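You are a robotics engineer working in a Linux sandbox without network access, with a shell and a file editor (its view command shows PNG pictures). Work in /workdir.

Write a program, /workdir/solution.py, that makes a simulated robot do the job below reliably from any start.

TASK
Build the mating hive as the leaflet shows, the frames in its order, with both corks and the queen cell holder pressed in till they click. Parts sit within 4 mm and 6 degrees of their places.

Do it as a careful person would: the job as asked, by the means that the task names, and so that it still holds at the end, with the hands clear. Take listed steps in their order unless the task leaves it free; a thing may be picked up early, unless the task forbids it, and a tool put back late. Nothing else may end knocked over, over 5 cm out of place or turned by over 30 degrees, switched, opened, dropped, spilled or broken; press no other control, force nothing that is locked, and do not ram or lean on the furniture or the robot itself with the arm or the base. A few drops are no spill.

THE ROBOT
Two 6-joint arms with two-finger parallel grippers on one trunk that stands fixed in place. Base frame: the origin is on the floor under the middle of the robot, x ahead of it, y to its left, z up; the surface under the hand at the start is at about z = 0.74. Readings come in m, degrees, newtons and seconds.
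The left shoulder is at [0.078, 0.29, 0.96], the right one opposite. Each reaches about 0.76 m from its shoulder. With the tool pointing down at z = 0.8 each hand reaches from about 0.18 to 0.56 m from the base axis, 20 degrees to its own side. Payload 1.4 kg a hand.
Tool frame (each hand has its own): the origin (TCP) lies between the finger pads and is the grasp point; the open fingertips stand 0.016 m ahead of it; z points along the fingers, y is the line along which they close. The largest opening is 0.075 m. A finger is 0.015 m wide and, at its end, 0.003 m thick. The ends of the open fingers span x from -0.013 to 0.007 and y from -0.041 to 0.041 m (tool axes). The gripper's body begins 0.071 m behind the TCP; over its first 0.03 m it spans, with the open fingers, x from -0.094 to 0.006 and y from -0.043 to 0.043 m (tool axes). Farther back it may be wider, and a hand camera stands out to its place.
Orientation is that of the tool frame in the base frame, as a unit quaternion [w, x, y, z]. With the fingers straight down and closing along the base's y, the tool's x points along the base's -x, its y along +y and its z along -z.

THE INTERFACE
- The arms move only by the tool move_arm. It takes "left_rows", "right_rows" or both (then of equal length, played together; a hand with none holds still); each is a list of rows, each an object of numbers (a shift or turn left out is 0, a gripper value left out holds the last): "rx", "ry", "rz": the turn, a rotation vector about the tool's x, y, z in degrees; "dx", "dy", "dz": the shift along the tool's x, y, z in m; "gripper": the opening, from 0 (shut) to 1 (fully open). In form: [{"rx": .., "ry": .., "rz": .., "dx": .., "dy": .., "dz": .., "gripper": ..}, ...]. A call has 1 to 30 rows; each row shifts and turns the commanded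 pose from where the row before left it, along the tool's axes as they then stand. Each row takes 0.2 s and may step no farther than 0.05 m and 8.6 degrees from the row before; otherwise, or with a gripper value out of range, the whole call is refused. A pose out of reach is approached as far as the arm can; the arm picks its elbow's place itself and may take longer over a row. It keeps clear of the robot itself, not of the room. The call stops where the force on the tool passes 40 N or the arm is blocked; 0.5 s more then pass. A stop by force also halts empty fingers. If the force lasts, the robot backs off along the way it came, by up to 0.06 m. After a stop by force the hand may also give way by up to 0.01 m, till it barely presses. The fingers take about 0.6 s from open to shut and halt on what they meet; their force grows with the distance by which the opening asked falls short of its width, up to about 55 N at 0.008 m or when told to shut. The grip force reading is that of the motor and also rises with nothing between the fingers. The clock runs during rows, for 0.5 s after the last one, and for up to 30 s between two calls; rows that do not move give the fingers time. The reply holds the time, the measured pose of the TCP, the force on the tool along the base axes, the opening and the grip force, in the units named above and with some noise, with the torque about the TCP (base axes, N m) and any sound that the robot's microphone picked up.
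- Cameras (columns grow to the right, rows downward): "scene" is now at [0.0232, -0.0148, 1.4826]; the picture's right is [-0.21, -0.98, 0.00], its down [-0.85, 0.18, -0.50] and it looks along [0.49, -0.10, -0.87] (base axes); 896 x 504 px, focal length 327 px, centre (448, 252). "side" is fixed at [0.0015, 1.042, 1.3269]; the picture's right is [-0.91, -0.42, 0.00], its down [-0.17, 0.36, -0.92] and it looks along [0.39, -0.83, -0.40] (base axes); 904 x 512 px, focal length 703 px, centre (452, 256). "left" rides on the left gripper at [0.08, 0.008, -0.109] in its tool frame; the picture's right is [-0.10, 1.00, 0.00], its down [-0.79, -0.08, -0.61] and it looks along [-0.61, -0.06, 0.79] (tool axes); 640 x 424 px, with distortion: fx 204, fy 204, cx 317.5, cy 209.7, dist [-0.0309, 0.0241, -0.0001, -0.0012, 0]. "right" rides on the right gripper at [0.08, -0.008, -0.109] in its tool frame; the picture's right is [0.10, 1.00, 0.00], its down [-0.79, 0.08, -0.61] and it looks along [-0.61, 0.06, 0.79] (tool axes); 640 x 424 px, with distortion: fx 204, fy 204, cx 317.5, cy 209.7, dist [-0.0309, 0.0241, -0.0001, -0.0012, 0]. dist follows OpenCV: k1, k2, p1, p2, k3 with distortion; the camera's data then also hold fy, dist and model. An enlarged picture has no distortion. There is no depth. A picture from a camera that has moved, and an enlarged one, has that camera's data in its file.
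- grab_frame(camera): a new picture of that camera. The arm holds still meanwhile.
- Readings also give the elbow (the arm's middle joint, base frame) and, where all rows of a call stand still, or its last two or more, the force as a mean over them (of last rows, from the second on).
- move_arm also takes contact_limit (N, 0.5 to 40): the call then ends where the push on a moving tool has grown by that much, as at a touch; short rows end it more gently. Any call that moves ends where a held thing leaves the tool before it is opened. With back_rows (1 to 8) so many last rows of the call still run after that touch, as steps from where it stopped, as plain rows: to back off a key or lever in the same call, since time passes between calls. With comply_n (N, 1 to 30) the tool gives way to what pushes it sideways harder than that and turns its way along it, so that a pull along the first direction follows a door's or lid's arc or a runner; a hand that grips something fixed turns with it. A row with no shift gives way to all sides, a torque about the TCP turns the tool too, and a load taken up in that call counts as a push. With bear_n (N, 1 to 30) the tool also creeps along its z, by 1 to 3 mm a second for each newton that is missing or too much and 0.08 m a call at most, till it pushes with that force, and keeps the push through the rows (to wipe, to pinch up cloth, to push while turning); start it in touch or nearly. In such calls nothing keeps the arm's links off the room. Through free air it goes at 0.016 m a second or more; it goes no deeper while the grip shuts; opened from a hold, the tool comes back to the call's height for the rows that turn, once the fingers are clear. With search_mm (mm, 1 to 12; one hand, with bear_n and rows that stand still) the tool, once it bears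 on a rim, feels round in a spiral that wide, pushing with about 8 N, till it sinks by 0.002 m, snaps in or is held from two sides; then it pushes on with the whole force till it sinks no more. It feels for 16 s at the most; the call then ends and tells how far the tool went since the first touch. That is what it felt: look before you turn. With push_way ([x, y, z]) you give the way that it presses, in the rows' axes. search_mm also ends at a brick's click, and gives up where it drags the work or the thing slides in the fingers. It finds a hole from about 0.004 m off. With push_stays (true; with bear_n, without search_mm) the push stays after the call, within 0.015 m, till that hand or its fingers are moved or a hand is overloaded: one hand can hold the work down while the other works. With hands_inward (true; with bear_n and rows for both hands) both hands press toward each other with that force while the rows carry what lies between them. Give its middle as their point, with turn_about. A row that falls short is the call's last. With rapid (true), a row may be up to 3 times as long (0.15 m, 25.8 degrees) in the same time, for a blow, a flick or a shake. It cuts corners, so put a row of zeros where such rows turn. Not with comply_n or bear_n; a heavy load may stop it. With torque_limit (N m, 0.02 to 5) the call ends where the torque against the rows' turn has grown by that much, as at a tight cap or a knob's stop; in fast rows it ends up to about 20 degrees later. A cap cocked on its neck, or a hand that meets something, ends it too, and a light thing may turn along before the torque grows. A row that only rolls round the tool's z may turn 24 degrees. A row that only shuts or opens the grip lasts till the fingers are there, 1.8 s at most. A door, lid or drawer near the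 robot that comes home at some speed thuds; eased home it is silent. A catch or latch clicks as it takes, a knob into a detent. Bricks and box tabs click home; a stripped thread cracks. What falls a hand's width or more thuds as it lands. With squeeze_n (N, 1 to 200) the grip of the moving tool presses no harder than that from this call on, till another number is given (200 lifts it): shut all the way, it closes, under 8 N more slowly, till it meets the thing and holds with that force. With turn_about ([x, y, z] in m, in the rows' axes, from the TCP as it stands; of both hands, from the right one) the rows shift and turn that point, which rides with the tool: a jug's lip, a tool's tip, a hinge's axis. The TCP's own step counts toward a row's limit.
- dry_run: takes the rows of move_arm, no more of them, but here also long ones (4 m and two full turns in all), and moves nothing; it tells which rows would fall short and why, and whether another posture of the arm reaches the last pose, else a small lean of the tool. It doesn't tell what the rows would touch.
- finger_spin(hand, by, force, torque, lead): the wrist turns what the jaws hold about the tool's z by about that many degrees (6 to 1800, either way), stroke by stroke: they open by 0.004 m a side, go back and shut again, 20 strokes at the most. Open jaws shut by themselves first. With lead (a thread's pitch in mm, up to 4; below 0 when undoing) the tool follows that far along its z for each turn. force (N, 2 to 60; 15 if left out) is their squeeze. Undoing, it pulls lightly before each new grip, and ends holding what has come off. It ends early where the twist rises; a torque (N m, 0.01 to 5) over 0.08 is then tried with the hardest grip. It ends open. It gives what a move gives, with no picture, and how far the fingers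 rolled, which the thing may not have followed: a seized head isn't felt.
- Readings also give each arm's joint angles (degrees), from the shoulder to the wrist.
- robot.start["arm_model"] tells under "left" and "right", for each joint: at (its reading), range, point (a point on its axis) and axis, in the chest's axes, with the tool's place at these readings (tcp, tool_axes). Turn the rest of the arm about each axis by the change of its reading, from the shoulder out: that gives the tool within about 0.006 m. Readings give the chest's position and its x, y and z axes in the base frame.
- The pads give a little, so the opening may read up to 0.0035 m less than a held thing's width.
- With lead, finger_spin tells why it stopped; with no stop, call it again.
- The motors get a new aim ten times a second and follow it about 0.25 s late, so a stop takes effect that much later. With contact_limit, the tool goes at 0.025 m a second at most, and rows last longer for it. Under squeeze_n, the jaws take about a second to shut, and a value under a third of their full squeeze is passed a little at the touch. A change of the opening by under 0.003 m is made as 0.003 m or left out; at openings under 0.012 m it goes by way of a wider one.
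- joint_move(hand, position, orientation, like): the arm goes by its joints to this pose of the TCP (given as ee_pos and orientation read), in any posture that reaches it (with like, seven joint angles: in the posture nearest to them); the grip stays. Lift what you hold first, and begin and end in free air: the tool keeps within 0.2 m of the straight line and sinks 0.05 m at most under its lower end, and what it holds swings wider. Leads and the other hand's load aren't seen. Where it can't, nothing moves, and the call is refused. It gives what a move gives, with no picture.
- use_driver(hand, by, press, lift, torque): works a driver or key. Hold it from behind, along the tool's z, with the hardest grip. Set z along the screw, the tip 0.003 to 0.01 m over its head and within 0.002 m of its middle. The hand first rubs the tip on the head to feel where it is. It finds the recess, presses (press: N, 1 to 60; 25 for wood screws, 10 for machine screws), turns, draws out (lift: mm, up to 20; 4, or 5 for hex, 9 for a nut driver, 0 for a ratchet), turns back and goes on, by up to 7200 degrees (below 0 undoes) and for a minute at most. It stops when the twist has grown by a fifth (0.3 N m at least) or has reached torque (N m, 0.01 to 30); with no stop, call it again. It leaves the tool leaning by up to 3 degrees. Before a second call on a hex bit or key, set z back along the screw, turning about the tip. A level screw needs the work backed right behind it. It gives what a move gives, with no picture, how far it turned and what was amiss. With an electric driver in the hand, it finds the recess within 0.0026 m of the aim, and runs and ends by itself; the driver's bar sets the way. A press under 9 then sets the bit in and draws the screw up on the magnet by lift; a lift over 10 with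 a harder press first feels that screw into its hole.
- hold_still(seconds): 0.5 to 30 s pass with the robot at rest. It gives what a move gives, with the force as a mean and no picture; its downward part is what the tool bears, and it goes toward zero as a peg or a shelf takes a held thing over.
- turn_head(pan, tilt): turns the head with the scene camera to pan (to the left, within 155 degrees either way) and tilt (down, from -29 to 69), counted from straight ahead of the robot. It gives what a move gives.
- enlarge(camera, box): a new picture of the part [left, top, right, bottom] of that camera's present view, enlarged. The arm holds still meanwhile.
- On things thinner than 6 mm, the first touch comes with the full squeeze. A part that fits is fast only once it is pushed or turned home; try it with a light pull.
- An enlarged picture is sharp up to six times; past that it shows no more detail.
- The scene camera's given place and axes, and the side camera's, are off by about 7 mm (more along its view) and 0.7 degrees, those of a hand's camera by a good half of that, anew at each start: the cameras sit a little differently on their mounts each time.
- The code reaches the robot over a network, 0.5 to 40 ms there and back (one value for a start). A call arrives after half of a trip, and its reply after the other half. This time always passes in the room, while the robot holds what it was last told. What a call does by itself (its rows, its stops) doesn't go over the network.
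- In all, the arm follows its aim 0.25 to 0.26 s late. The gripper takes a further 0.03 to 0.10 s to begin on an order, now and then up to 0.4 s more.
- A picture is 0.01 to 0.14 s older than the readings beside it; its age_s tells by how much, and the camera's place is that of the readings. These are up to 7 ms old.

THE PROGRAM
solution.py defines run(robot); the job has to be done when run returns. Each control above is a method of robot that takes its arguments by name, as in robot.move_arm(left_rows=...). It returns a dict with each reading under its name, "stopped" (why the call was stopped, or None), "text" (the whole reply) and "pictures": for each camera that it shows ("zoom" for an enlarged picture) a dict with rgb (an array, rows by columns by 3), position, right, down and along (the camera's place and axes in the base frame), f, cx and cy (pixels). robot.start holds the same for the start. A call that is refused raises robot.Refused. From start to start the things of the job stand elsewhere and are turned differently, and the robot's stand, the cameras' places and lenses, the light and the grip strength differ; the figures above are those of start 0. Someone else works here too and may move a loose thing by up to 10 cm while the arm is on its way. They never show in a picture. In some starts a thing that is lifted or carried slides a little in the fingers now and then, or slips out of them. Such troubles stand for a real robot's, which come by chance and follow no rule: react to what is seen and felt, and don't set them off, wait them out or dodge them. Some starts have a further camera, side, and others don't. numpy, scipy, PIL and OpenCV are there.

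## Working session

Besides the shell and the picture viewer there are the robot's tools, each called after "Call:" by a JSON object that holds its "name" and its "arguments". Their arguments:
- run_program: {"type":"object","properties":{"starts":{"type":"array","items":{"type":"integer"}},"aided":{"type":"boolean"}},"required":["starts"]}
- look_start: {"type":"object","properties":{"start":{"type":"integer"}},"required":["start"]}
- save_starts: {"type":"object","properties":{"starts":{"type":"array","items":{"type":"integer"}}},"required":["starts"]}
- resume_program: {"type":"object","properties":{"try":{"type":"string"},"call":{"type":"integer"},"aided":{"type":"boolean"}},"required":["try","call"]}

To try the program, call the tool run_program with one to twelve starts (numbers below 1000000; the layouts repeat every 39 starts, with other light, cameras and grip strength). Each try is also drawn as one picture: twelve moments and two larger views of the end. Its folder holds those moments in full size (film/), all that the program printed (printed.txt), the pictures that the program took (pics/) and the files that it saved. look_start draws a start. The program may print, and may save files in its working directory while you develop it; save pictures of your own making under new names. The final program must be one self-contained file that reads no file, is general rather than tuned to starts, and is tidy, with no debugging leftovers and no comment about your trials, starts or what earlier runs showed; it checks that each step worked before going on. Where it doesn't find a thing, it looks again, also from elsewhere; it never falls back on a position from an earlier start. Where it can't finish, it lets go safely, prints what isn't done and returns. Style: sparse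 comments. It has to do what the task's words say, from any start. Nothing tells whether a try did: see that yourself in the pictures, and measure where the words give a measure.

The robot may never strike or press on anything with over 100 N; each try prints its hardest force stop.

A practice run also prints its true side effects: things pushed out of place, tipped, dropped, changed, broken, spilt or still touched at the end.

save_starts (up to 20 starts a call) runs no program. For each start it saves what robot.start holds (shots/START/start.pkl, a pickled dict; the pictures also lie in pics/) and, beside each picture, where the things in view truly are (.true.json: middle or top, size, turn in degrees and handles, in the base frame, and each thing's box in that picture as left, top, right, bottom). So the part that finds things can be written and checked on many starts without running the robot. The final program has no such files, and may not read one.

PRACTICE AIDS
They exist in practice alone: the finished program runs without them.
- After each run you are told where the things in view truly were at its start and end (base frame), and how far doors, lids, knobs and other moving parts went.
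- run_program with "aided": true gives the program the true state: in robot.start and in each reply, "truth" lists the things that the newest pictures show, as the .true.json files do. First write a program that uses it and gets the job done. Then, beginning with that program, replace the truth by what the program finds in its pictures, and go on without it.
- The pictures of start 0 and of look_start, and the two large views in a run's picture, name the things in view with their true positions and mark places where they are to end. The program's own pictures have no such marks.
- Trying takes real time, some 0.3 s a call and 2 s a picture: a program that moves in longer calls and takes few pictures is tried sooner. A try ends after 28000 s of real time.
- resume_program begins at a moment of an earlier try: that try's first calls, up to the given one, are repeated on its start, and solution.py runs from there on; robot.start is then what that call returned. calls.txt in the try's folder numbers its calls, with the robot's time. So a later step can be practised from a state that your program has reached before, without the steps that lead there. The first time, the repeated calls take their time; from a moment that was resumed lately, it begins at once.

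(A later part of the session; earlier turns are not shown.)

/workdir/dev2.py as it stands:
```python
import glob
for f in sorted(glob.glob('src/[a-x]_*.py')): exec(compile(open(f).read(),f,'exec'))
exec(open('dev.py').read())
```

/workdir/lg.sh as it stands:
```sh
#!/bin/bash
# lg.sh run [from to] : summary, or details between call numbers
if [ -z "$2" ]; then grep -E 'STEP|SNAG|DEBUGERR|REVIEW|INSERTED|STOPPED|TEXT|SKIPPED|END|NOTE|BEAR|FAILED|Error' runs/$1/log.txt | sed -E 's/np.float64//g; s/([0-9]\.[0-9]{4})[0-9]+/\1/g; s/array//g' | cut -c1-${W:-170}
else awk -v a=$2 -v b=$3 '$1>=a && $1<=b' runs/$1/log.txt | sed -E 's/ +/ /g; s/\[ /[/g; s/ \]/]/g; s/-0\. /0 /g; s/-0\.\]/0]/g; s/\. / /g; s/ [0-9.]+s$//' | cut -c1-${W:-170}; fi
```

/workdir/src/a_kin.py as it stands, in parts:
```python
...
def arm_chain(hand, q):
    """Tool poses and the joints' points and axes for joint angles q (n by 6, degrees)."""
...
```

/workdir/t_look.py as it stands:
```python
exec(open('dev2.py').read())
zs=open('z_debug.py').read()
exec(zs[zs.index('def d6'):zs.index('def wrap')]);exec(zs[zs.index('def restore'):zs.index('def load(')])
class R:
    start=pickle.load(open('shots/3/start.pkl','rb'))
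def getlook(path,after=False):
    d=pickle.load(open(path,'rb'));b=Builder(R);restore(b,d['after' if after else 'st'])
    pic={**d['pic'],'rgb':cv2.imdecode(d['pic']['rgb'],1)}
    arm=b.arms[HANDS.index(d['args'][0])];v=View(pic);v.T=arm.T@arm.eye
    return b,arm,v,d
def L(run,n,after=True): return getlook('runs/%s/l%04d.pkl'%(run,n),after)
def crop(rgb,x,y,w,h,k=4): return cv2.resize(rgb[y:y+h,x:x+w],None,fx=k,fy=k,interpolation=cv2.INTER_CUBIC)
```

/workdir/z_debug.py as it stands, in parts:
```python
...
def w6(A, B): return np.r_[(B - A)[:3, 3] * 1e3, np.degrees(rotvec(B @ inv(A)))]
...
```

```bash
cd /workdir; W=200 ./lg.sh 021_start34 405 463 | grep -E ' go |PLAN'; sed -n '458,463p' runs/021_start34/calls.txt; cat > t_tmp.py <<'E'
exec(open('t_look.py').read())
np.set_printoptions(precision=1,suppress=True,linewidth=200)
for n in (451,458,462,464,466,468,470,472,475):
    b,arm,v,d=L('021_start34',n,False); a=b.arms[1]
    T=arm_chain('right',np.array([a.aim,a.q]))[0]
    print(n,'aim',a.aim,'q',a.q,'sag',a.sag,'off',a.offset,w6(*T),a.T[:3,3]*1e3)
E
python3 t_tmp.py; grep -n "out of reach" -B6 -A3 runs/021_start70/log.txt | cut -c1-220 | head -40
```

```text
 405 PLAN entrance slide right hand over 24.0 [0 -3.9 53.] x z [0 -1 -0.3] S [338.2 36.3 1019.3]
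 408 go l [-110 0 65 85 90 0.] qerr [-0.2 -0.3 -0.4 0.2 -0.3 -0.4] sag [0.2 -0.1 0.9 -0.5 0.2 0.3]
 411 go r [21 16 125 32 87 -56.] qerr [0.7 -1 1.1 0.1 0.1 0.9] sag [-0.3 0.4 0 -0.7 0.1 -0.8]
 413 go r [22 20 124 30 88 -53.] qerr [0 0.1 0.1 -0.5 0 -0.2] sag [-0.4 0.4 -0.1 -0.3 0 -0.6]
 421 go r [24 22 115 18 23 108.] qerr [-0.2 0 -0.1 -0.3 0.3 -0.1] sag [-0.2 0.4 0 0.1 -0.2 -0.5]
 425 go l [66 -24 128 24 136 75.] qerr [0 0.5 -0.2 0.6 -0.1 0.3] sag [0.2 -0.6 1.1 -1.1 0.3 0.]
 427 go l [61 -21 130 17 131 73.] qerr [0.2 -0.2 0.4 -0.3 0.3 0.3] sag [0 -0.4 0.7 -0.9 -0.1 -0.3]
 436 go r [-110 0 65 85 90 0.] qerr [-0.9 0.7 -0.9 0.7 -0.8 -0.9] sag [0.7 -0.4 0.9 -0.6 0.5 0.4]
 438 go l [11 4 99 66 54 90.] qerr [0.3 -0.4 0.2 -0.9 0.4 -0.2] sag [-0.3 0 0.5 0 -0.5 -0.1]
 440 PLAN entrance slide left hand over 10.6 [-4.5 -0.3 8.1] y z [0.7 0 0.7] S [416.2 16.3 1014.3]
 441 go l [18 31 85 58 25 101.] qerr [-0.2 -0.3 0.1 -0.2 0.3 0.4] sag [-0.1 0.3 0.3 0.2 -0.8 -0.5]
 446 go r [17 -13 129 9 33 -113.] qerr [0.9 -0.7 0.9 -0.6 1.2 1.6] sag [-0.2 0.3 0 0 -0.6 -1.2]
 448 go r [19 -11 129 6 34 -110.] qerr [0 -0.1 0.1 -0.2 -0.5 -0.5] sag [-0.2 0.4 -0.2 0.2 -0.1 -0.6]
 457 go l [-110 0 65 85 90 0.] qerr [-0.1 0.5 -1.2 1.2 -0.7 -0.3] sag [0.1 -0.2 1.5 -1 -0.1 -0.2]
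 461 go r [-21 72 14 90 92 73.] qerr [-0.3 -7.3 15.1 -11.9 -0.2 -0.6] sag [0.1 2.3 -4.2 6.5 0.1 0]
458 1117.2 s enlarge
459 1124.0 s move_arm
460 1129.7 s move_arm
461 1135.4 s move_arm
462 1135.4 s enlarge
463 1140.4 s move_arm
451 aim [  24.6   -6.7  128.9   -3.2   38.3 -105.1] q [  24.8   -7.2  128.8   -2.7   38.5 -104.7] sag [-0.2  0.4 -0.2  0.2 -0.1 -0.6] off [-1.1  0.1 -0.5  4.2 -1.8 -2.4] [-1.9  0.2  1.3 -0.1  0.3 -0.1] [ 398.5  -34.6 1038.6]
458 aim [  24.6   -6.7  128.9   -3.2   38.3 -105.1] q [  24.7   -7.1  128.5   -2.4   38.4 -104.9] sag [-0.2  0.4 -0.2  0.2 -0.1 -0.6] off [-1.2  0.1 -0.4  4.2 -1.8 -2.4] [-1.3  0.2  2.3 -0.1  0.2  0. ] [ 398.9  -35.2 1039.1]
462 aim [-21.   67.   25.   84.5  91.6  72.4] q [-21.1  64.7  29.2  78.   91.5  72.5] sag [ 0.1  2.3 -4.2  6.5  0.1 -0. ] off [-1.1  0.1 -0.6  4.1 -1.8 -2.4] [15.3 -6.3  2.6 -1.6 -4.3 -0.1] [ 556.6 -451.4  871.9]
464 aim [-19.9  67.5  25.   87.7  93.1  74.1] q [-19.9  65.2  29.7  78.6  93.   74.4] sag [ 0.   2.4 -4.7  9.1  0.1 -0.3] off [-1.   0.2 -0.9  3.9 -2.2 -2.6] [24.4 -8.9 -0.2 -2.2 -6.3 -0.3] [ 554.7 -441.5  864.1]
466 aim [-19.7  67.1  25.   87.7  93.6  74. ] q [-19.8  65.3  29.3  78.   93.6  74.2] sag [ 0.1  1.9 -4.3  9.7  0.  -0.2] off [-1.   0.2 -0.9  3.8 -2.1 -2.6] [ 27.6 -10.5  -2.   -2.4  -6.9  -0.3] [ 558.8 -443.6  864.4]
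468 aim [-19.7  66.8  25.   87.7  93.7  74.1] q [-19.7  64.8  29.   77.5  93.6  74.2] sag [ 0.   2.1 -4.  10.2  0.1 -0.1] off [-0.9  0.2 -0.9  3.8 -2.2 -2.6] [ 31.  -10.8   1.5  -2.7  -7.8  -0.1] [ 562.3 -443.4  869.7]
470 aim [-19.4  66.8  28.   87.7  93.6  74.6] q [-19.4  65.4  31.3  79.   94.2  74.7] sag [ 0.   2.1 -4.  10.2  0.1 -0.1] off [-0.9  0.2 -0.9  3.9 -2.1 -2.6] [ 25.6 -11.1  -2.9  -2.9  -6.3  -0.2] [ 548.4 -437.9  854.8]
472 aim [-19.4  64.2  39.3  81.2  93.4  74.7] q [-19.7  63.3  40.7  79.1  96.2  74.8] sag [ 0.   2.1 -4.  10.2  0.1 -0.1] off [-1.   0.3 -1.1  3.9 -1.8 -2.5] [  1.3 -12.   -0.3  -3.2  -0.6  -0.3] [ 515.8 -436.4  832.6]
475 aim [-19.1  62.6  44.3  77.6  93.6  75. ] q [-19.5  61.6  45.5  76.3  96.3  75.3] sag [ 0.   2.1 -4.  10.2  0.1 -0.1] off [-1.1  0.3 -2.3  5.  -1.9 -2.5] [ -0.8 -11.2   1.7  -3.   -0.2  -0.4] [ 513.6 -435.5  828.8]
389- 396 NOTE hand_over left 
390- 397   go l [26. 34. 80. 41. 18. -7.] qerr [ 0.3 -0.4  0.2 -0.2  0.7 -0.6] sag [ 0.1  0.5  0.1 -0.8 -0.3  1.5] 0.0s
391- 398 look l f513 arm[-0.8  1.2 -1.1  0.3  0.1  0.1] m0.85 | held 0.85/196 [ 5.9  0.3 -4.   0.1 -4.1  0.1] 0.4s
392- 399   grip r [25.8] ->26.0
393- 401   go r [ 11. -16. 168. -69.  39. -25.] qerr [ 0.4  1.3 -1.2  0.6  0.6  0.5] sag [-0.3 -0.5  0.2 -0.4 -0.4  0. ] 0.2s
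394- 402 look r f513 arm[-0.8 -1.5 -1.1 -0.1  0.   0. ] m0.90 | entrance slide 0.95/163 [ 1.3  3.8  0.6  0.7  0.5 -0.8] 0.1s
395: 402 SNAG out of reach of the right arm ['advance', 'hand_over', 'take', 'close_on', 'reach']
396- 402 RECOVER
397- 403   grip r [26.] ->26.0
398- 404   glide r err [ 0.8  1.6  0.9 -0.4 -0.8 -0.3] F [1.9 0.6 0. ]
```

```bash
cd /workdir; W=210 ./lg.sh 021_start37 497 560 | head -50; echo; W=210 ./lg.sh 021_start38 47 60;  W=210 ./lg.sh 021_start38 114 123; cat src/g_hand.py
```

```text
 497 look l f513 arm[-1 -0.8 0.4 0.1 0 -0.2] m0.77 | vent slide 0.68/311 [-0.6 -1.8 0 -2.4 0.1 -0.1]
 497 INSERTED 
 497 STEP 5 entrance slide real 1981s clock 1237
 497 PLAN entrance slide right hand over 12.8 [0 4 54.] x z [0 -1 0.] S [368.8 -35 1027.6]
 500 go l [-110 0 65 85 90 0.] qerr [0.1 -0.1 0.3 -0.1 -0.3 0.1] sag [-0.2 0.1 -0.9 0.7 0.2 0.1]
 501 grip r [50.] ->50.4
 503 go r [-26 10 135 34 86 -31.] qerr [-0.4 -1.2 1.1 0.2 0.1 0.2] sag [0.1 0.4 0.7 -1.3 -0.2 -0.6]
 504 look r f513 arm[1.9 1.2 -0.2 0.3 -0.3 -0.1] m0.93 | entrance slide 0.97/232 [4.2 -14.1 -15.3 -4.9 1.9 -1.1]
 504 PLAN entrance slide NONE [0, 0]
 504 NOTE set_aside entrance slide [274.7 -407.3 734.]
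 504 NOTE shove entrance slide [274.7 -407.3 734.]
 504 NOTE slide None inf None False
 504 SNAG no way to get at the entrance slide ['_run_code', '<module>', 'run', 'step', 'advance']
 504 RECOVER
 505 grip r [50.4] ->50.4
 506 glide r err [0.6 0.8 -1.5 -0.3 -0.2 0.2] F [0 0.4 -1.6]
 508 go r [-110 0 65 85 90 0.] qerr [0.7 0.9 -0.7 -0.5 0.3 -0.6] sag [-0.5 -0.6 1.4 -0.8 -0.4 0]
 515 NOTE search [] missing []
 515 REVIEW missing [] [('leaflet', array([780.2, -115.8, 875.5]))]
 515 PLAN entrance slide NONE [0, 0]
 515 NOTE set_aside entrance slide [274.7 -407.3 734.]
 515 NOTE shove entrance slide [274.7 -407.3 734.]
 515 NOTE slide None inf None False
 515 SNAG no way to get at the entrance slide ['_run_code', '<module>', 'run', 'step', 'advance']
 515 RECOVER
 522 NOTE search [] missing []
 522 REVIEW missing [] []
 522 PLAN entrance slide NONE [0, 0]
 522 NOTE set_aside entrance slide [274.7 -407.3 734.]
 522 NOTE shove entrance slide [274.7 -407.3 734.]
 522 NOTE slide None inf None False
 522 SNAG no way to get at the entrance slide ['_run_code', '<module>', 'run', 'step', 'advance']
 522 RECOVER
 529 NOTE search [] missing []
 529 REVIEW missing [] []
 529 PLAN entrance slide NONE [0, 0]
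 529 NOTE set_aside entrance slide [274.7 -407.3 734.]
 529 NOTE shove entrance slide [274.7 -407.3 734.]
 529 NOTE slide None inf None False
 529 SNAG no way to get at the entrance slide ['_run_code', '<module>', 'run', 'step', 'advance']
 529 RECOVER
 536 NOTE search [] missing []
 536 REVIEW missing [] []
 536 PLAN entrance slide NONE [0, 0]
 536 NOTE set_aside entrance slide [274.7 -407.3 734.]
 536 NOTE shove entrance slide [274.7 -407.3 734.]
 536 NOTE slide None inf None False
 536 SNAG no way to get at the entrance slide ['_run_code', '<module>', 'run', 'step', 'advance']
 536 RECOVER
 543 NOTE search [] missing []

 47 look l f345 arm[0.4 -0.7 1.1 -0.4 -0.2 0.] m0.68
 47 NOTE search [('cork', array([219.8, 441.5, 752.1]), array([1., -0., 0]), np.True_)] missing []
 47 PLAN vent slide right hand over 10.6 [0 0.5 54.1] x z [0 -1 -0.3] S [435 -10.2 962.4]
 47 NOTE set_aside entrance slide [200.7 -190.8 744.6]
 48 grip l [49.5] ->50.0
 50 go l [64 64 44 60 66 3.] qerr [0.3 -1.1 1.3 -0.3 0.3 0] sag [-0.1 0.9 -1.3 0.7 -0.1 -0.2]
 51 look l f514 arm[2.5 3.4 -5.5 1.1 -0.2 0.3] m0.72 | entrance slide 0.72/340 [0.1 0.8 1.4 -0.1 1.5 0.1]
 51 NOTE fetch entrance slide [200.9 -190 745.7]
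 52 go l [64 66 46 57 64 3.] qerr [-0.2 0.9 -1.5 0.7 0.1 -0.1] sag [0.1 0 0.2 0 -0.2 -0.1]
 53 look l f516 arm[-0.5 0.4 -0.3 0.3 -0.1 0.1] m0.72 | entrance slide 0.71/342 [0.2 -0.1 -0.4 -0.7 1.1 -0.9]
 54 glide l err [0.1 1.5 1.9 0.1 -0.4 -0.2] F [0.4 0.9 2.9]
 55 look l f513 arm[1.4 1.1 -0.2 0.1 -0.1 0.1] m0.56 | entrance slide 0.53/345 [-0.2 -0.1 1.3 1.6 -0.5 0.2]
 56 glide l err [0.6 2.3 1.9 -0.1 -0.2 -0.4] F [-1.5 7.5 2.3]
 57 look l f516 arm[0.7 0.3 -0.5 0.1 -0.1 0] m0.56 | entrance slide 0.53/345 [-0.2 0.2 0.2 0 0 0.1]
 58 glide l err [1.3 2.3 1.5 -0.2 -0.3 -0.3] F [4.9 -4.9 4.7]
 59 look l f516 arm[0.1 0.1 -0.3 0 0 0.] m0.54 | entrance slide 0.53/345 [0.1 0.2 0.1 0.1 0 -0.1]
 60 grip l [38 33 0 0.] ->30.8
 60 SNAG the fingers have no sound hold of the entrance slide ['sort_out', '<genexpr>', 'free', 'set_aside', 'fetch']
 60 RECOVER
 114 look r f348 arm[3.5 3.1 -1.3 0.6 -0.5 0.4] m0.95
 114 NOTE search [] missing ['cork']
 114 PLAN vent slide right hand over 10.2 [0 -3.9 53.] x z [0 -1 -0.3] S [435 -10.2 962.4]
 114 NOTE set_aside entrance slide [198.4 -189.2 745.5]
 115 grip r [55.8] ->56.0
 117 go r [17 -16 140 53 86 47.] qerr [-0.5 0.2 0.1 -0.5 0.3 -0.3] sag [0.2 -0.3 0.3 -0.1 -0.2 -0.2]
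 118 look r f517 arm[1.9 -1.2 0 -0.1 -0.4 -0.2] m0.89 | entrance slide 0.91/229 [-0.2 0.1 -1.4 0.1 0.4 0.2]
 118 NOTE fetch entrance slide [198.3 -189.1 743.8]
 119 go r [17 -1 152 26 85 47.] qerr [-0.2 -0.1 0.3 0 -0.4 -0.3] sag [0.4 -0.2 0 -0.1 0.1 0.2]
 120 look r f514 arm[1.1 0.5 -0.4 0.1 -0.2 0.2] m0.84 | entrance slide 0.80/33 [0.1 0 0.2 0.2 0.2 0.]
 121 glide r err [-0.2 0.3 0.8 0 0 0.5] F [-1.3 -1.3 1.6]
 122 look r f513 arm[0 0 0 0 0 0.] m0.11 | entrance slide 0.00/0 [0 0 0 0 0 0.]
 123 TEXT heard: thud, thud
 123 grip r [47.8 38 33 0 0.] ->0.0
 123 SNAG the fingers have no sound hold of the entrance slide ['sort_out', '<genexpr>', 'free', 'set_aside', 'fetch']
 123 RECOVER


# ---------------------------------------------------------------- the gripper and the room that it moves in

def blade(rings, s):
    """A finger, from rings of (z, x of its back, thickness)."""
    return Shape([Solid([(x, s * (y + 0.25), z) for z, back, thick in pair for x in (back, 6) for y in (0, thick)], 'black')
                  for pair in zip(rings, rings[1:])])


FINGER_FACE = {s: blade(((15.6, -5.7, 2.45), (0, -19.6, 5.3), (-11.5, -26.1, 7.4), (-30, -38.7, 15.2), (-50, -60, 23.5)), s) for s in BOTH}
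FINGER = {s: blade(((16, -6, 2.6), (-11.5, -33, 7.6), (-28, -51, 15), (-48, -93, 24), (-71, -95, 28)), s) for s in BOTH}
PALM = Shape([block((-95, 7), 90, (-101, -68), 'black'), peg(-44, 0, ((60, -166), (60, -101)), 'black')])
LENS = Shape([block((-15, 60), 24, (-136, -118), 'black'), block((60, 96), 44, (-142, -104), 'black')])


def gripper(T, width, fingers=FINGER):
    return [Thing('finger', fingers[s], T @ pose(Y * s * width / 2)) for s in BOTH] + [Thing('palm', PALM, T)]


def dots(shape, least, growth):
    """Points on a shape's surface, the farther from the origin the sparser, and their spacing."""
    rng = np.random.default_rng(0)
    pts = [shape.corners, shape.pts]
    for s in shape.hard:
        inner = np.sum(s.corners[rng.integers(len(s.corners), size=(3000, 3))] * rng.dirichlet(np.ones(3), 3000)[..., None], 1)
        pts.append(inner[s.depth(inner) > -1e-4])
    pts = np.vstack(pts)
    pace = least * MM + growth * np.linalg.norm(pts, axis=1)
    free, keep = np.ones(len(pts), bool), []
    while free.any():
        keep.append(free.argmax())
        free &= np.linalg.norm(pts - pts[keep[-1]], axis=1) > pace[keep[-1]]
    return pts[keep], pace[keep]


class Hull:
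    """Points on the gripper, which follow its opening."""

    def __init__(self, least, growth):
        finger, rest = dots(FINGER[1], least, growth), dots(Shape(PALM.hard + LENS.hard), least, growth)
        self.pts = np.vstack([finger[0], finger[0] * (1, -1, 1), rest[0]])
        self.size = np.concatenate([finger[1], finger[1], rest[1]])
        self.side = np.repeat([0.5, -0.5, 0], [len(finger[0]), len(finger[0]), len(rest[0])])

    def at(self, T, width):
        T = np.asarray(T)
        local = self.pts + (np.broadcast_to(width, len(T))[:, None] * self.side)[..., None] * Y
        return local @ T[:, :3, :3].transpose(0, 2, 1) + T[:, None, :3, 3]


FINE, COARSE = Hull(4, 0.14), Hull(7, 0.26)


def placed(Ts, pts):
    return pts @ Ts[:, :3, :3].transpose(0, 2, 1) + Ts[:, None, :3, 3]


def eyes_of(Ts):
    return placed(Ts, np.array([[0.08, 0, -0.109]]))[:, 0]


def limbs(p):
    """Middles of balls of 5 cm radius round the arm's links, from the foot to the wrist."""
    steps = [(1, 2, s) for s in np.linspace(0, 1, 6)] + [(2, 3, s) for s in np.linspace(0.2, 1, 5)] + [(3, 4, 0.9)]
    return np.stack([p[:, 0] - 0.05 * Z] + [p[:, a] * (1 - s) + p[:, b] * s for a, b, s in steps], 1)


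def balls(chain, q, width, load=np.zeros((0, 3))):
    """The whole arm and its load as balls: middles (n by k by 3) and radii."""
    T, points = chain.forward(q)
    return np.hstack([limbs(points), COARSE.at(T, width), placed(T, load)]), np.r_[np.full(13, 0.05), 0.45 * COARSE.size, np.full(len(load), 0.004)]


def apart(a, ra, b, rb):
    """The least gap between two sets of balls, for each of n cases."""
    a, b = a.astype(np.float32), b.astype(np.float32)
    square = np.sum(a * a, -1)[..., None] + np.sum(b * b, -1)[..., None, :] - 2 * a @ np.swapaxes(b, -1, -2)
    return (np.sqrt(np.maximum(square, 0)) - np.add.outer(ra, rb).astype(np.float32)).min((-1, -2))


MAST = np.array([(-0.01, 0, z) for z in np.arange(0.85, 1.5, 0.05)]), np.full(13, 0.05)


class Room:
    """The robot's platform, and the height of what stands on the table, also grown by some margins, in a grid of millimetres."""

    LOW, CELLS = np.array([0.1, -0.95]), np.array([850, 1550])
    MARGINS = (1, 4, 10, 22, 46)
    GRADES = ((0, 1), (1, 2), (2, 2), (3, 3))

    def __init__(self, things, platform=at(-500)):
        self.platform = platform
        height = np.full(self.CELLS, 0, np.uint16)
        for thing in things:
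            for solid in thing.shape.hard:
                corners = carry(thing.T, solid.corners)
                (a, b), (c, d) = self.cell(corners.min(0)), self.cell(corners.max(0)) + 1
                n = solid.planes[:, :3] @ thing.T[:3, :3].T
                x, y = (np.arange(a, c) * MM + self.LOW[0])[:, None], np.arange(b, d) * MM + self.LOW[1]
                top, bottom = np.full((c - a, d - b), corners[:, 2].max()), np.full((c - a, d - b), -1.0)
                for (nx, ny, nz), e in zip(n, solid.planes[:, 3] - n @ thing.T[:3, 3]):
                    z = -(nx * x + ny * y + e) / (nz if abs(nz) > 1e-6 else 1e-6)
                    top, bottom = (np.minimum(top, z), bottom) if nz > -1e-6 else (top, np.maximum(bottom, z))
                height[a:c, b:d] = np.maximum(height[a:c, b:d], np.where(top >= bottom, (top - TABLE_Z).clip(0) * 1e4, 0))
        self.height = height
        self.maps = np.array([cv2.dilate(height, np.ones((2 * round(0.85 * r) + 1,) * 2)) + 10 * r for r in self.MARGINS])

    def cell(self, p):
        return ((p[..., :2] - self.LOW) / MM + 0.5).astype(np.int32).clip(0, self.CELLS - 1)

    def ahead(self, pts):
        """How far points are in front of the platform."""
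        front = self.platform[:3, 0]
        return pts @ front - (self.platform[:3, 3] @ front + PLATFORM.high[0])

    def over(self, pts, margin):
        """Whether all points of each set are clear, by the margin with that index."""
        c, z = self.cell(pts), pts[..., 2]
        beside = np.maximum(self.ahead(pts), np.maximum(z - PLATFORM.high[2], PLATFORM.low[2] - z)) > np.take(self.MARGINS, margin) * MM
        return np.all(beside & ((z - TABLE_Z) * 1e4 > self.maps[margin, c[..., 0], c[..., 1]]), -1)

    def bare(self, pts):
        c = self.cell(pts)
        return np.all((self.maps[2, c[..., 0], c[..., 1]] == 10 * self.MARGINS[2]) & (self.ahead(pts) > 0.03), -1)

    def shows(self, eyes, spots):
        """Whether the lines of sight from eyes to spots are free."""
        way = eyes - spots
        way = way * np.minimum(1, 0.16 / way[..., 2:].clip(MM))
        return self.over((spots + 3 * MM * Z)[..., None, :] + way[..., None, :] * np.linspace(0.07, 1, 24)[:, None], 0)

    def settled(self, thing, eye):
        """The thing's lowest pose along the line of sight that is free of the table and of low things."""
        shifts = np.outer(np.arange(-15, 16) * MM, unit(eye - thing.centre))
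        pts = carry(thing.T, thing.shape.pts) + shifts[:, None]
        ground = np.min([self.height[tuple(self.cell(pts + d).T)].T for d in 2 * MM * np.array([X, -X, Y, -Y])], 0) * 1e-4
        free = np.all(pts[..., 2] > TABLE_Z - 0.4 * MM + np.where(ground < 0.035, ground, 0), 1)
        return shifted(thing.T, shifts[free.argmax()]) if free.any() else thing.T

    def clear(self, chain, q, width, grade, load=None):
        """Whether the arm, and points that it carries, are clear of the things and the robot at joint angles q."""
        width, grade = np.broadcast_to(width, len(q)), np.broadcast_to(grade, len(q))
        if len(q) > 500:
            return np.concatenate([self.clear(chain, *[a[k:k + 500] for a in (q, width, grade)], load) for k in range(0, len(q), 500)])
        T, points = chain.forward(q)
        arm, grades = limbs(points), np.array(self.GRADES)[grade]
        good = self.over(FINE.at(T, width), grades[:, (FINE.pts[:, 2] < -0.008).astype(int)]) & self.over(arm[:, 5:], 4)
        if load is not None:
            good &= self.over(placed(T, load), grades[:, :1])

        # The robot keeps clear of its platform by its own readings, wherever the hand truly is.
        i = np.flatnonzero(good & (T[:, 0, 3] < 0.36) & (T[:, 2, 3] < 0.96))
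        read = FINE.at(arm_chain(chain.hand, q[i])[0], width[i])
        good[i] = ~np.all((read > PLATFORM.low - 7 * MM) & (read < PLATFORM.high + 7 * MM), -1).any(1)
        i = np.flatnonzero(good)
        hull = COARSE.at(T[i], width[i])
        if load is not None:
            hull = np.hstack([hull, placed(T[i], load)])
        size = np.full(hull.shape[1], 0.012)
        good[i] = ((apart(hull, size, arm[i, :8], np.full(8, 0.05)) > 0) & (apart(hull, size, *MAST) > 0.01)
                   & (apart(arm[i, 4:], np.full(9, 0.05), *MAST) > 0))
        return good
```

```bash
cd /workdir; wc -l src/*.py; cat src/i_arm.py
```

```text
   206 src/a_kin.py
   126 src/b_solid.py
   121 src/c_shapes.py
   324 src/d_see.py
   188 src/e_find.py
   272 src/f_world.py
   163 src/g_hand.py
   422 src/h_plan.py
   207 src/i_arm.py
   380 src/j_job.py
   372 src/k_build.py
  2781 total


# ---------------------------------------------------------------- moving an arm

PARKED = np.array([-110.0, 0, 65, 85, 90, 0])
MARKS = np.array([(0, 0, 16), (-95, 0, -50), (95, 0, -130), (-44, 0, -166)]) * MM
STILL = {'dx': 0.0}


class Snag(Exception):
    """A step didn't go as it should."""


def bent(q):
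    """Keeps the joints within their ranges and the elbow a little bent, since the force readings run wild where it is straight."""
    return (q + max(25 - q[2], 0) * np.array([0, -0.49, 1, -0.51, 0, 0])).clip(Q_LOW + 0.3, Q_HIGH - 0.3)


def route(chain, room, start, goal, width, load, other):
    """Joint angles to pass through on a clear way, which keeps the more distance the farther it is from its ends."""
    marks = np.vstack([MARKS, load[::max(1, len(load) // 8)]])
    ends = placed(chain.forward(np.array([start, goal]))[0], marks)
    low = np.r_[Q_LOW[:2], min(34, start[2], goal[2]) - 0.5, Q_LOW[3:]]

    def free(q, ease):
        T = chain.forward(q)[0]
        away = np.linalg.norm(placed(T, marks)[:, None] - ends, axis=-1).max(-1).min(-1) / ease
        grade = np.digitize(away, (0.025, 0.05, 0.09))
        good = room.clear(chain, q, width, grade, load if len(load) else None) & np.all((q > low) & (q < Q_HIGH), 1)
        good[good] = apart(*balls(chain, q[good], width, load[::3]), *other) > np.array([-0.02, -0.005, 0.01, 0.03])[grade[good]]
        return good | (away < 0.008)

    def farthest(a, b, ease):
        """How much of the way from a to b is clear, from 0 to 1."""
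        sweep = np.linalg.norm(np.diff(placed(chain.forward(np.linspace(a, b, 5))[0], marks), axis=0), axis=-1).max(1).sum()
        s = np.linspace(0, 1, int(sweep / 0.009) + 3)
        for some in np.split(np.arange(1, len(s)), [4, 14, 40]):
            good = free(a + s[some, None] * (b - a), ease) if len(some) else np.ones(1, bool)
            if not good.all():
                return s[some[good.argmin()] - 1]
        return 1

    def length(path):
        return np.linalg.norm(np.diff(path, axis=0) * (1, 1, 0.8, 0.6, 0.5, 0.3), axis=-1).sum(0)

    def shortened(path, ease):
        kept = [0]
        while kept[-1] < len(path) - 1:
            i = kept[-1]
            kept.append(next(k for k in range(len(path) - 1, i, -1) if k == i + 1 or farthest(path[i], path[k], ease) == 1))
        return [path[k] for k in kept]

    if farthest(start, goal, 1) == 1:
        return [start, goal]
    trees, found = ([[start]], [[goal]]), []
    for k in range(1500):
        ease = 1 + k // 300 * 0.6
        mine, theirs = trees[k % 2], trees[1 - k % 2]
        branch = mine[RNG.integers(len(mine))]
        T, far = chain.forward(branch[-1])[0][0], RNG.uniform(0.04, 0.14)
        if k % 6 < 2 or k < 8:
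            step = Z * RNG.uniform(0.2, 1) - T[:3, 2] * RNG.uniform(0, 1) * (k > 1) + RNG.normal(0, min(0.03 * k, 0.5), 3)
            aim = chain.solve(shifted(T, far * unit(step)))[0][0]
        else:
            aim = branch[-1] + far * (RNG.normal(0, 130, 6) - (0, 130, 0, 0, 0, 0)) + (theirs[0][0] - branch[-1]) * RNG.uniform(-0.7, 0.7, 6).clip(0)
        share = farthest(branch[-1], aim, ease)
        if share > 0.2:
            mine.append(branch + [branch[-1] + (aim - branch[-1]) * share * 0.9])
            for match in sorted(theirs, key=lambda t: length([mine[-1][-1], t[-1]]) + 0.3 * length(t))[:2]:
                if farthest(mine[-1][-1], match[-1], ease) == 1:
                    found.append(shortened((mine[-1] + match[::-1])[::1 - 2 * (k % 2)], ease))
        if len(found) > 3 or found and k > 100:
            return min(found, key=length)
    raise Snag('no clear way for the %s arm' % chain.hand)


def enlarged(robot, camera, T, pts):
    """A picture from a camera at T, enlarged so far that it still takes in these points."""
    lens = robot.start['pictures'][camera]
    size = np.array(lens['rgb'].shape[1::-1])
    local = carry(inv(T), pts)
    px = (local[:, :2] / local[:, 2:].clip(0.02) * lens['f'] + (lens['cx'], lens['cy'])).clip(0, size)
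    half = size / 2 * np.clip(np.max((np.ptp(px, axis=0) + 40) / size), 250 / size[0], 0.96)
    middle = ((px.min(0) + px.max(0)) / 2).clip(half, size - half)
    return View(robot.enlarge(camera=camera, box=[int(v) for v in (*middle - half, *middle + half)])['pictures']['zoom'])


class Arm(Chain):
    """An arm: its joints read q, are told aim and stay short of it by sag; its tool is truly at T and holds load at G."""

    def __init__(self, robot, hand):
        super().__init__(hand)
        self.robot, self.other, self.view = robot, None, None
        self.q, self.load, self.G, self.opening, self.lost, self.clicked, self.bias = None, None, None, 0.075, False, False, 0.0
        self.note(robot.start)
        self.aim, self.sag = self.q, np.zeros(6)
        self.eye = inv(self.T) @ View(robot.start['pictures'][hand]).told

    def note(self, reply):
        read = pose(reply[self.hand + '_ee_pos'], Rotation.from_quat(np.roll(reply[self.hand + '_orientation'], -1)).as_matrix())
        q = arm_solve(self.hand, read)[0][0]
        if self.q is not None and np.linalg.norm(q - self.q) > 0.1:
            self.travel(np.linalg.norm(q - self.q))
        self.q, self.width, self.force = q, reply[self.hand + '_gripper_width'], np.array(reply[self.hand + '_contact_force'])
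        self.update()

    def update(self):
        self.T = self.forward(self.q)[0][0]
        if self.load is not None:
            self.load.T = self.T @ inv(self.G)

    def play(self, qs, extra=(STILL,), **options):
        """Sends the joints through qs, one row each."""
        aims = [self.aim] + [bent(q + self.sag) for q in qs]
        Ts = arm_chain(self.hand, np.array(aims))[0]
        steps = [inv(a) @ b for a, b in zip(Ts, Ts[1:])]
        rows = [dict(zip(('dx', 'dy', 'dz', 'rx', 'ry', 'rz'), np.r_[D[:3, 3], np.degrees(rotvec(D))].tolist())) for D in steps] + list(extra)
        self.lost = False
        for some in np.array_split(np.arange(len(rows)), (len(rows) + 29) // 30):
            reply = self.robot.move_arm(**{self.hand + '_rows': [rows[i] for i in some]}, **options)
            self.clicked |= 'snap' in reply['text'] or 'click' in reply['text']
            self.note(reply)
            self.other.note(reply)
            if reply['stopped']:
                self.aim, self.lost = self.q, 'left the tool' in reply['stopped']
                raise Snag(reply['stopped'])
            if 'out of reach' in reply['text']:
                self.aim = self.q + self.sag
                raise Snag('the %s arm falls short' % self.hand)
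            self.aim = aims[min(some[-1] + 1, len(qs))]

    def rows(self, qs, pace):
        """Thins out a dense path to rows of at most pace metres."""
        qs = np.asarray(qs)
        pts = placed(arm_chain(self.hand, qs)[0], np.vstack([np.eye(3), -np.eye(3)]) * 0.25)
        count = np.r_[0, np.cumsum(np.linalg.norm(np.diff(pts, axis=0), axis=-1).max(1) / pace + 1e-9)]
        ticks = np.linspace(0, count[-1], int(count[-1]) + 2)[1:]
        return list(np.column_stack([np.interp(ticks, count, joint) for joint in qs.T]))

    def shake(self, q, size):
        """Rows of a dying shake, which leaves the joints in the middle of their friction and play."""
        return [q + size * a * np.array([1, -0.7, 0.7, 1, 1, 1.3]) for a in np.repeat([1, -0.75, 0.55, -0.4, 0.27, -0.15, 0], 2) if size]

    def follow(self, nodes, shake):
        qs, nodes = [], [self.aim - self.sag] + nodes
        for a, b in zip(nodes, nodes[1:]):
            dense = np.linspace(a, b, 100)
            pts = placed(arm_chain(self.hand, dense)[0], MARKS)
            rest = np.minimum(*[np.linalg.norm(pts - end, axis=-1).max(1) for end in pts[[0, -1]]])
            qs += self.rows(dense, np.minimum(0.012 + 0.3 * rest[1:], 0.033))
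        self.play(qs + self.shake(qs[-1], shake))
        self.sag = self.aim - self.q

    def line(self, T, pace):
        """Rows for a straight move of the aim to a true pose."""
        first = self.aim - self.sag
        start = self.forward(first)[0][0]
        qs, spare = self.solve([blend(start, T, s) for s in np.linspace(0, 1, 12)])
        if spare[-1] < -4 or np.abs(np.diff(qs, axis=0)).max() > 25:
            raise Snag('out of reach of the %s arm' % self.hand)
        return self.rows(np.vstack([first, qs[1:]]), pace)

    def glide(self, T, pace=0.008, shake=0.0):
        qs = self.line(T, pace)
        self.play(qs + self.shake(qs[-1], shake))
        caught = gap(self.T, T)[0] > 5 * MM and self.force[2] > 8
        if shake and not caught:
            self.sag = self.aim - self.q

    def back_off(self):
        """Draws the tool back along its fingers, and leans it where the arm's reach asks for that."""
        Ts = [self.T @ at(0, 0, -STAND_OFF * share) @ turn(Y, lean) for share in (1, 0.5) for lean in (0, -5, 5, -10, 10, -18, 18)]
        spare = self.solve(Ts)[1].clip(max=3)
        if spare.max() > -3:
            self.glide(Ts[spare.argmax()])

    def bear(self, force):
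        """Presses straight down."""
        self.play([], [STILL] * 12, bear_n=force, push_way=(-self.T[2, :3]).tolist())
        self.aim = self.q

    def grip(self, *widths):
        self.play([], [{'gripper': float(np.clip(w / 0.075, 0, 1))} for w in widths] + [STILL])

    def body(self):
        """The gripper and its load, as things that hide others."""
        return gripper(self.T, self.width) + [self.load] * (self.load is not None)

    def held(self):
        return Holds([self.G], [self.hold.width], [self.hold.opening], [0])

    def carried(self):
        return np.zeros((0, 3)) if self.load is None else carry(inv(self.G), outline(self.load.name))

    def picture(self, pts):
        self.view = enlarged(self.robot, self.hand, self.T @ self.eye, pts)
        self.view.T = self.T @ self.eye
        return self.view

    def find_fingers(self):
        """Finds how the camera truly sits, from the outline of the open fingers."""
        view = self.picture(carry(self.T, np.array([(0, 55, 16), (0, -55, 16), (0, 0, -35)]) * MM))
        fingers, roots = gripper(self.T, self.width, FINGER_FACE)[:2], Thing('', Shape([block((-100, 8), 170, (-80, -40), 'black')]), self.T)
        if merit_of(fit([view], fingers, [roots], [Unknown([view], view.T[:3, 3], leeway(3.2, 0.25))])) < 0.7:
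            return False
        self.eye = inv(self.T) @ view.T
        return True
```

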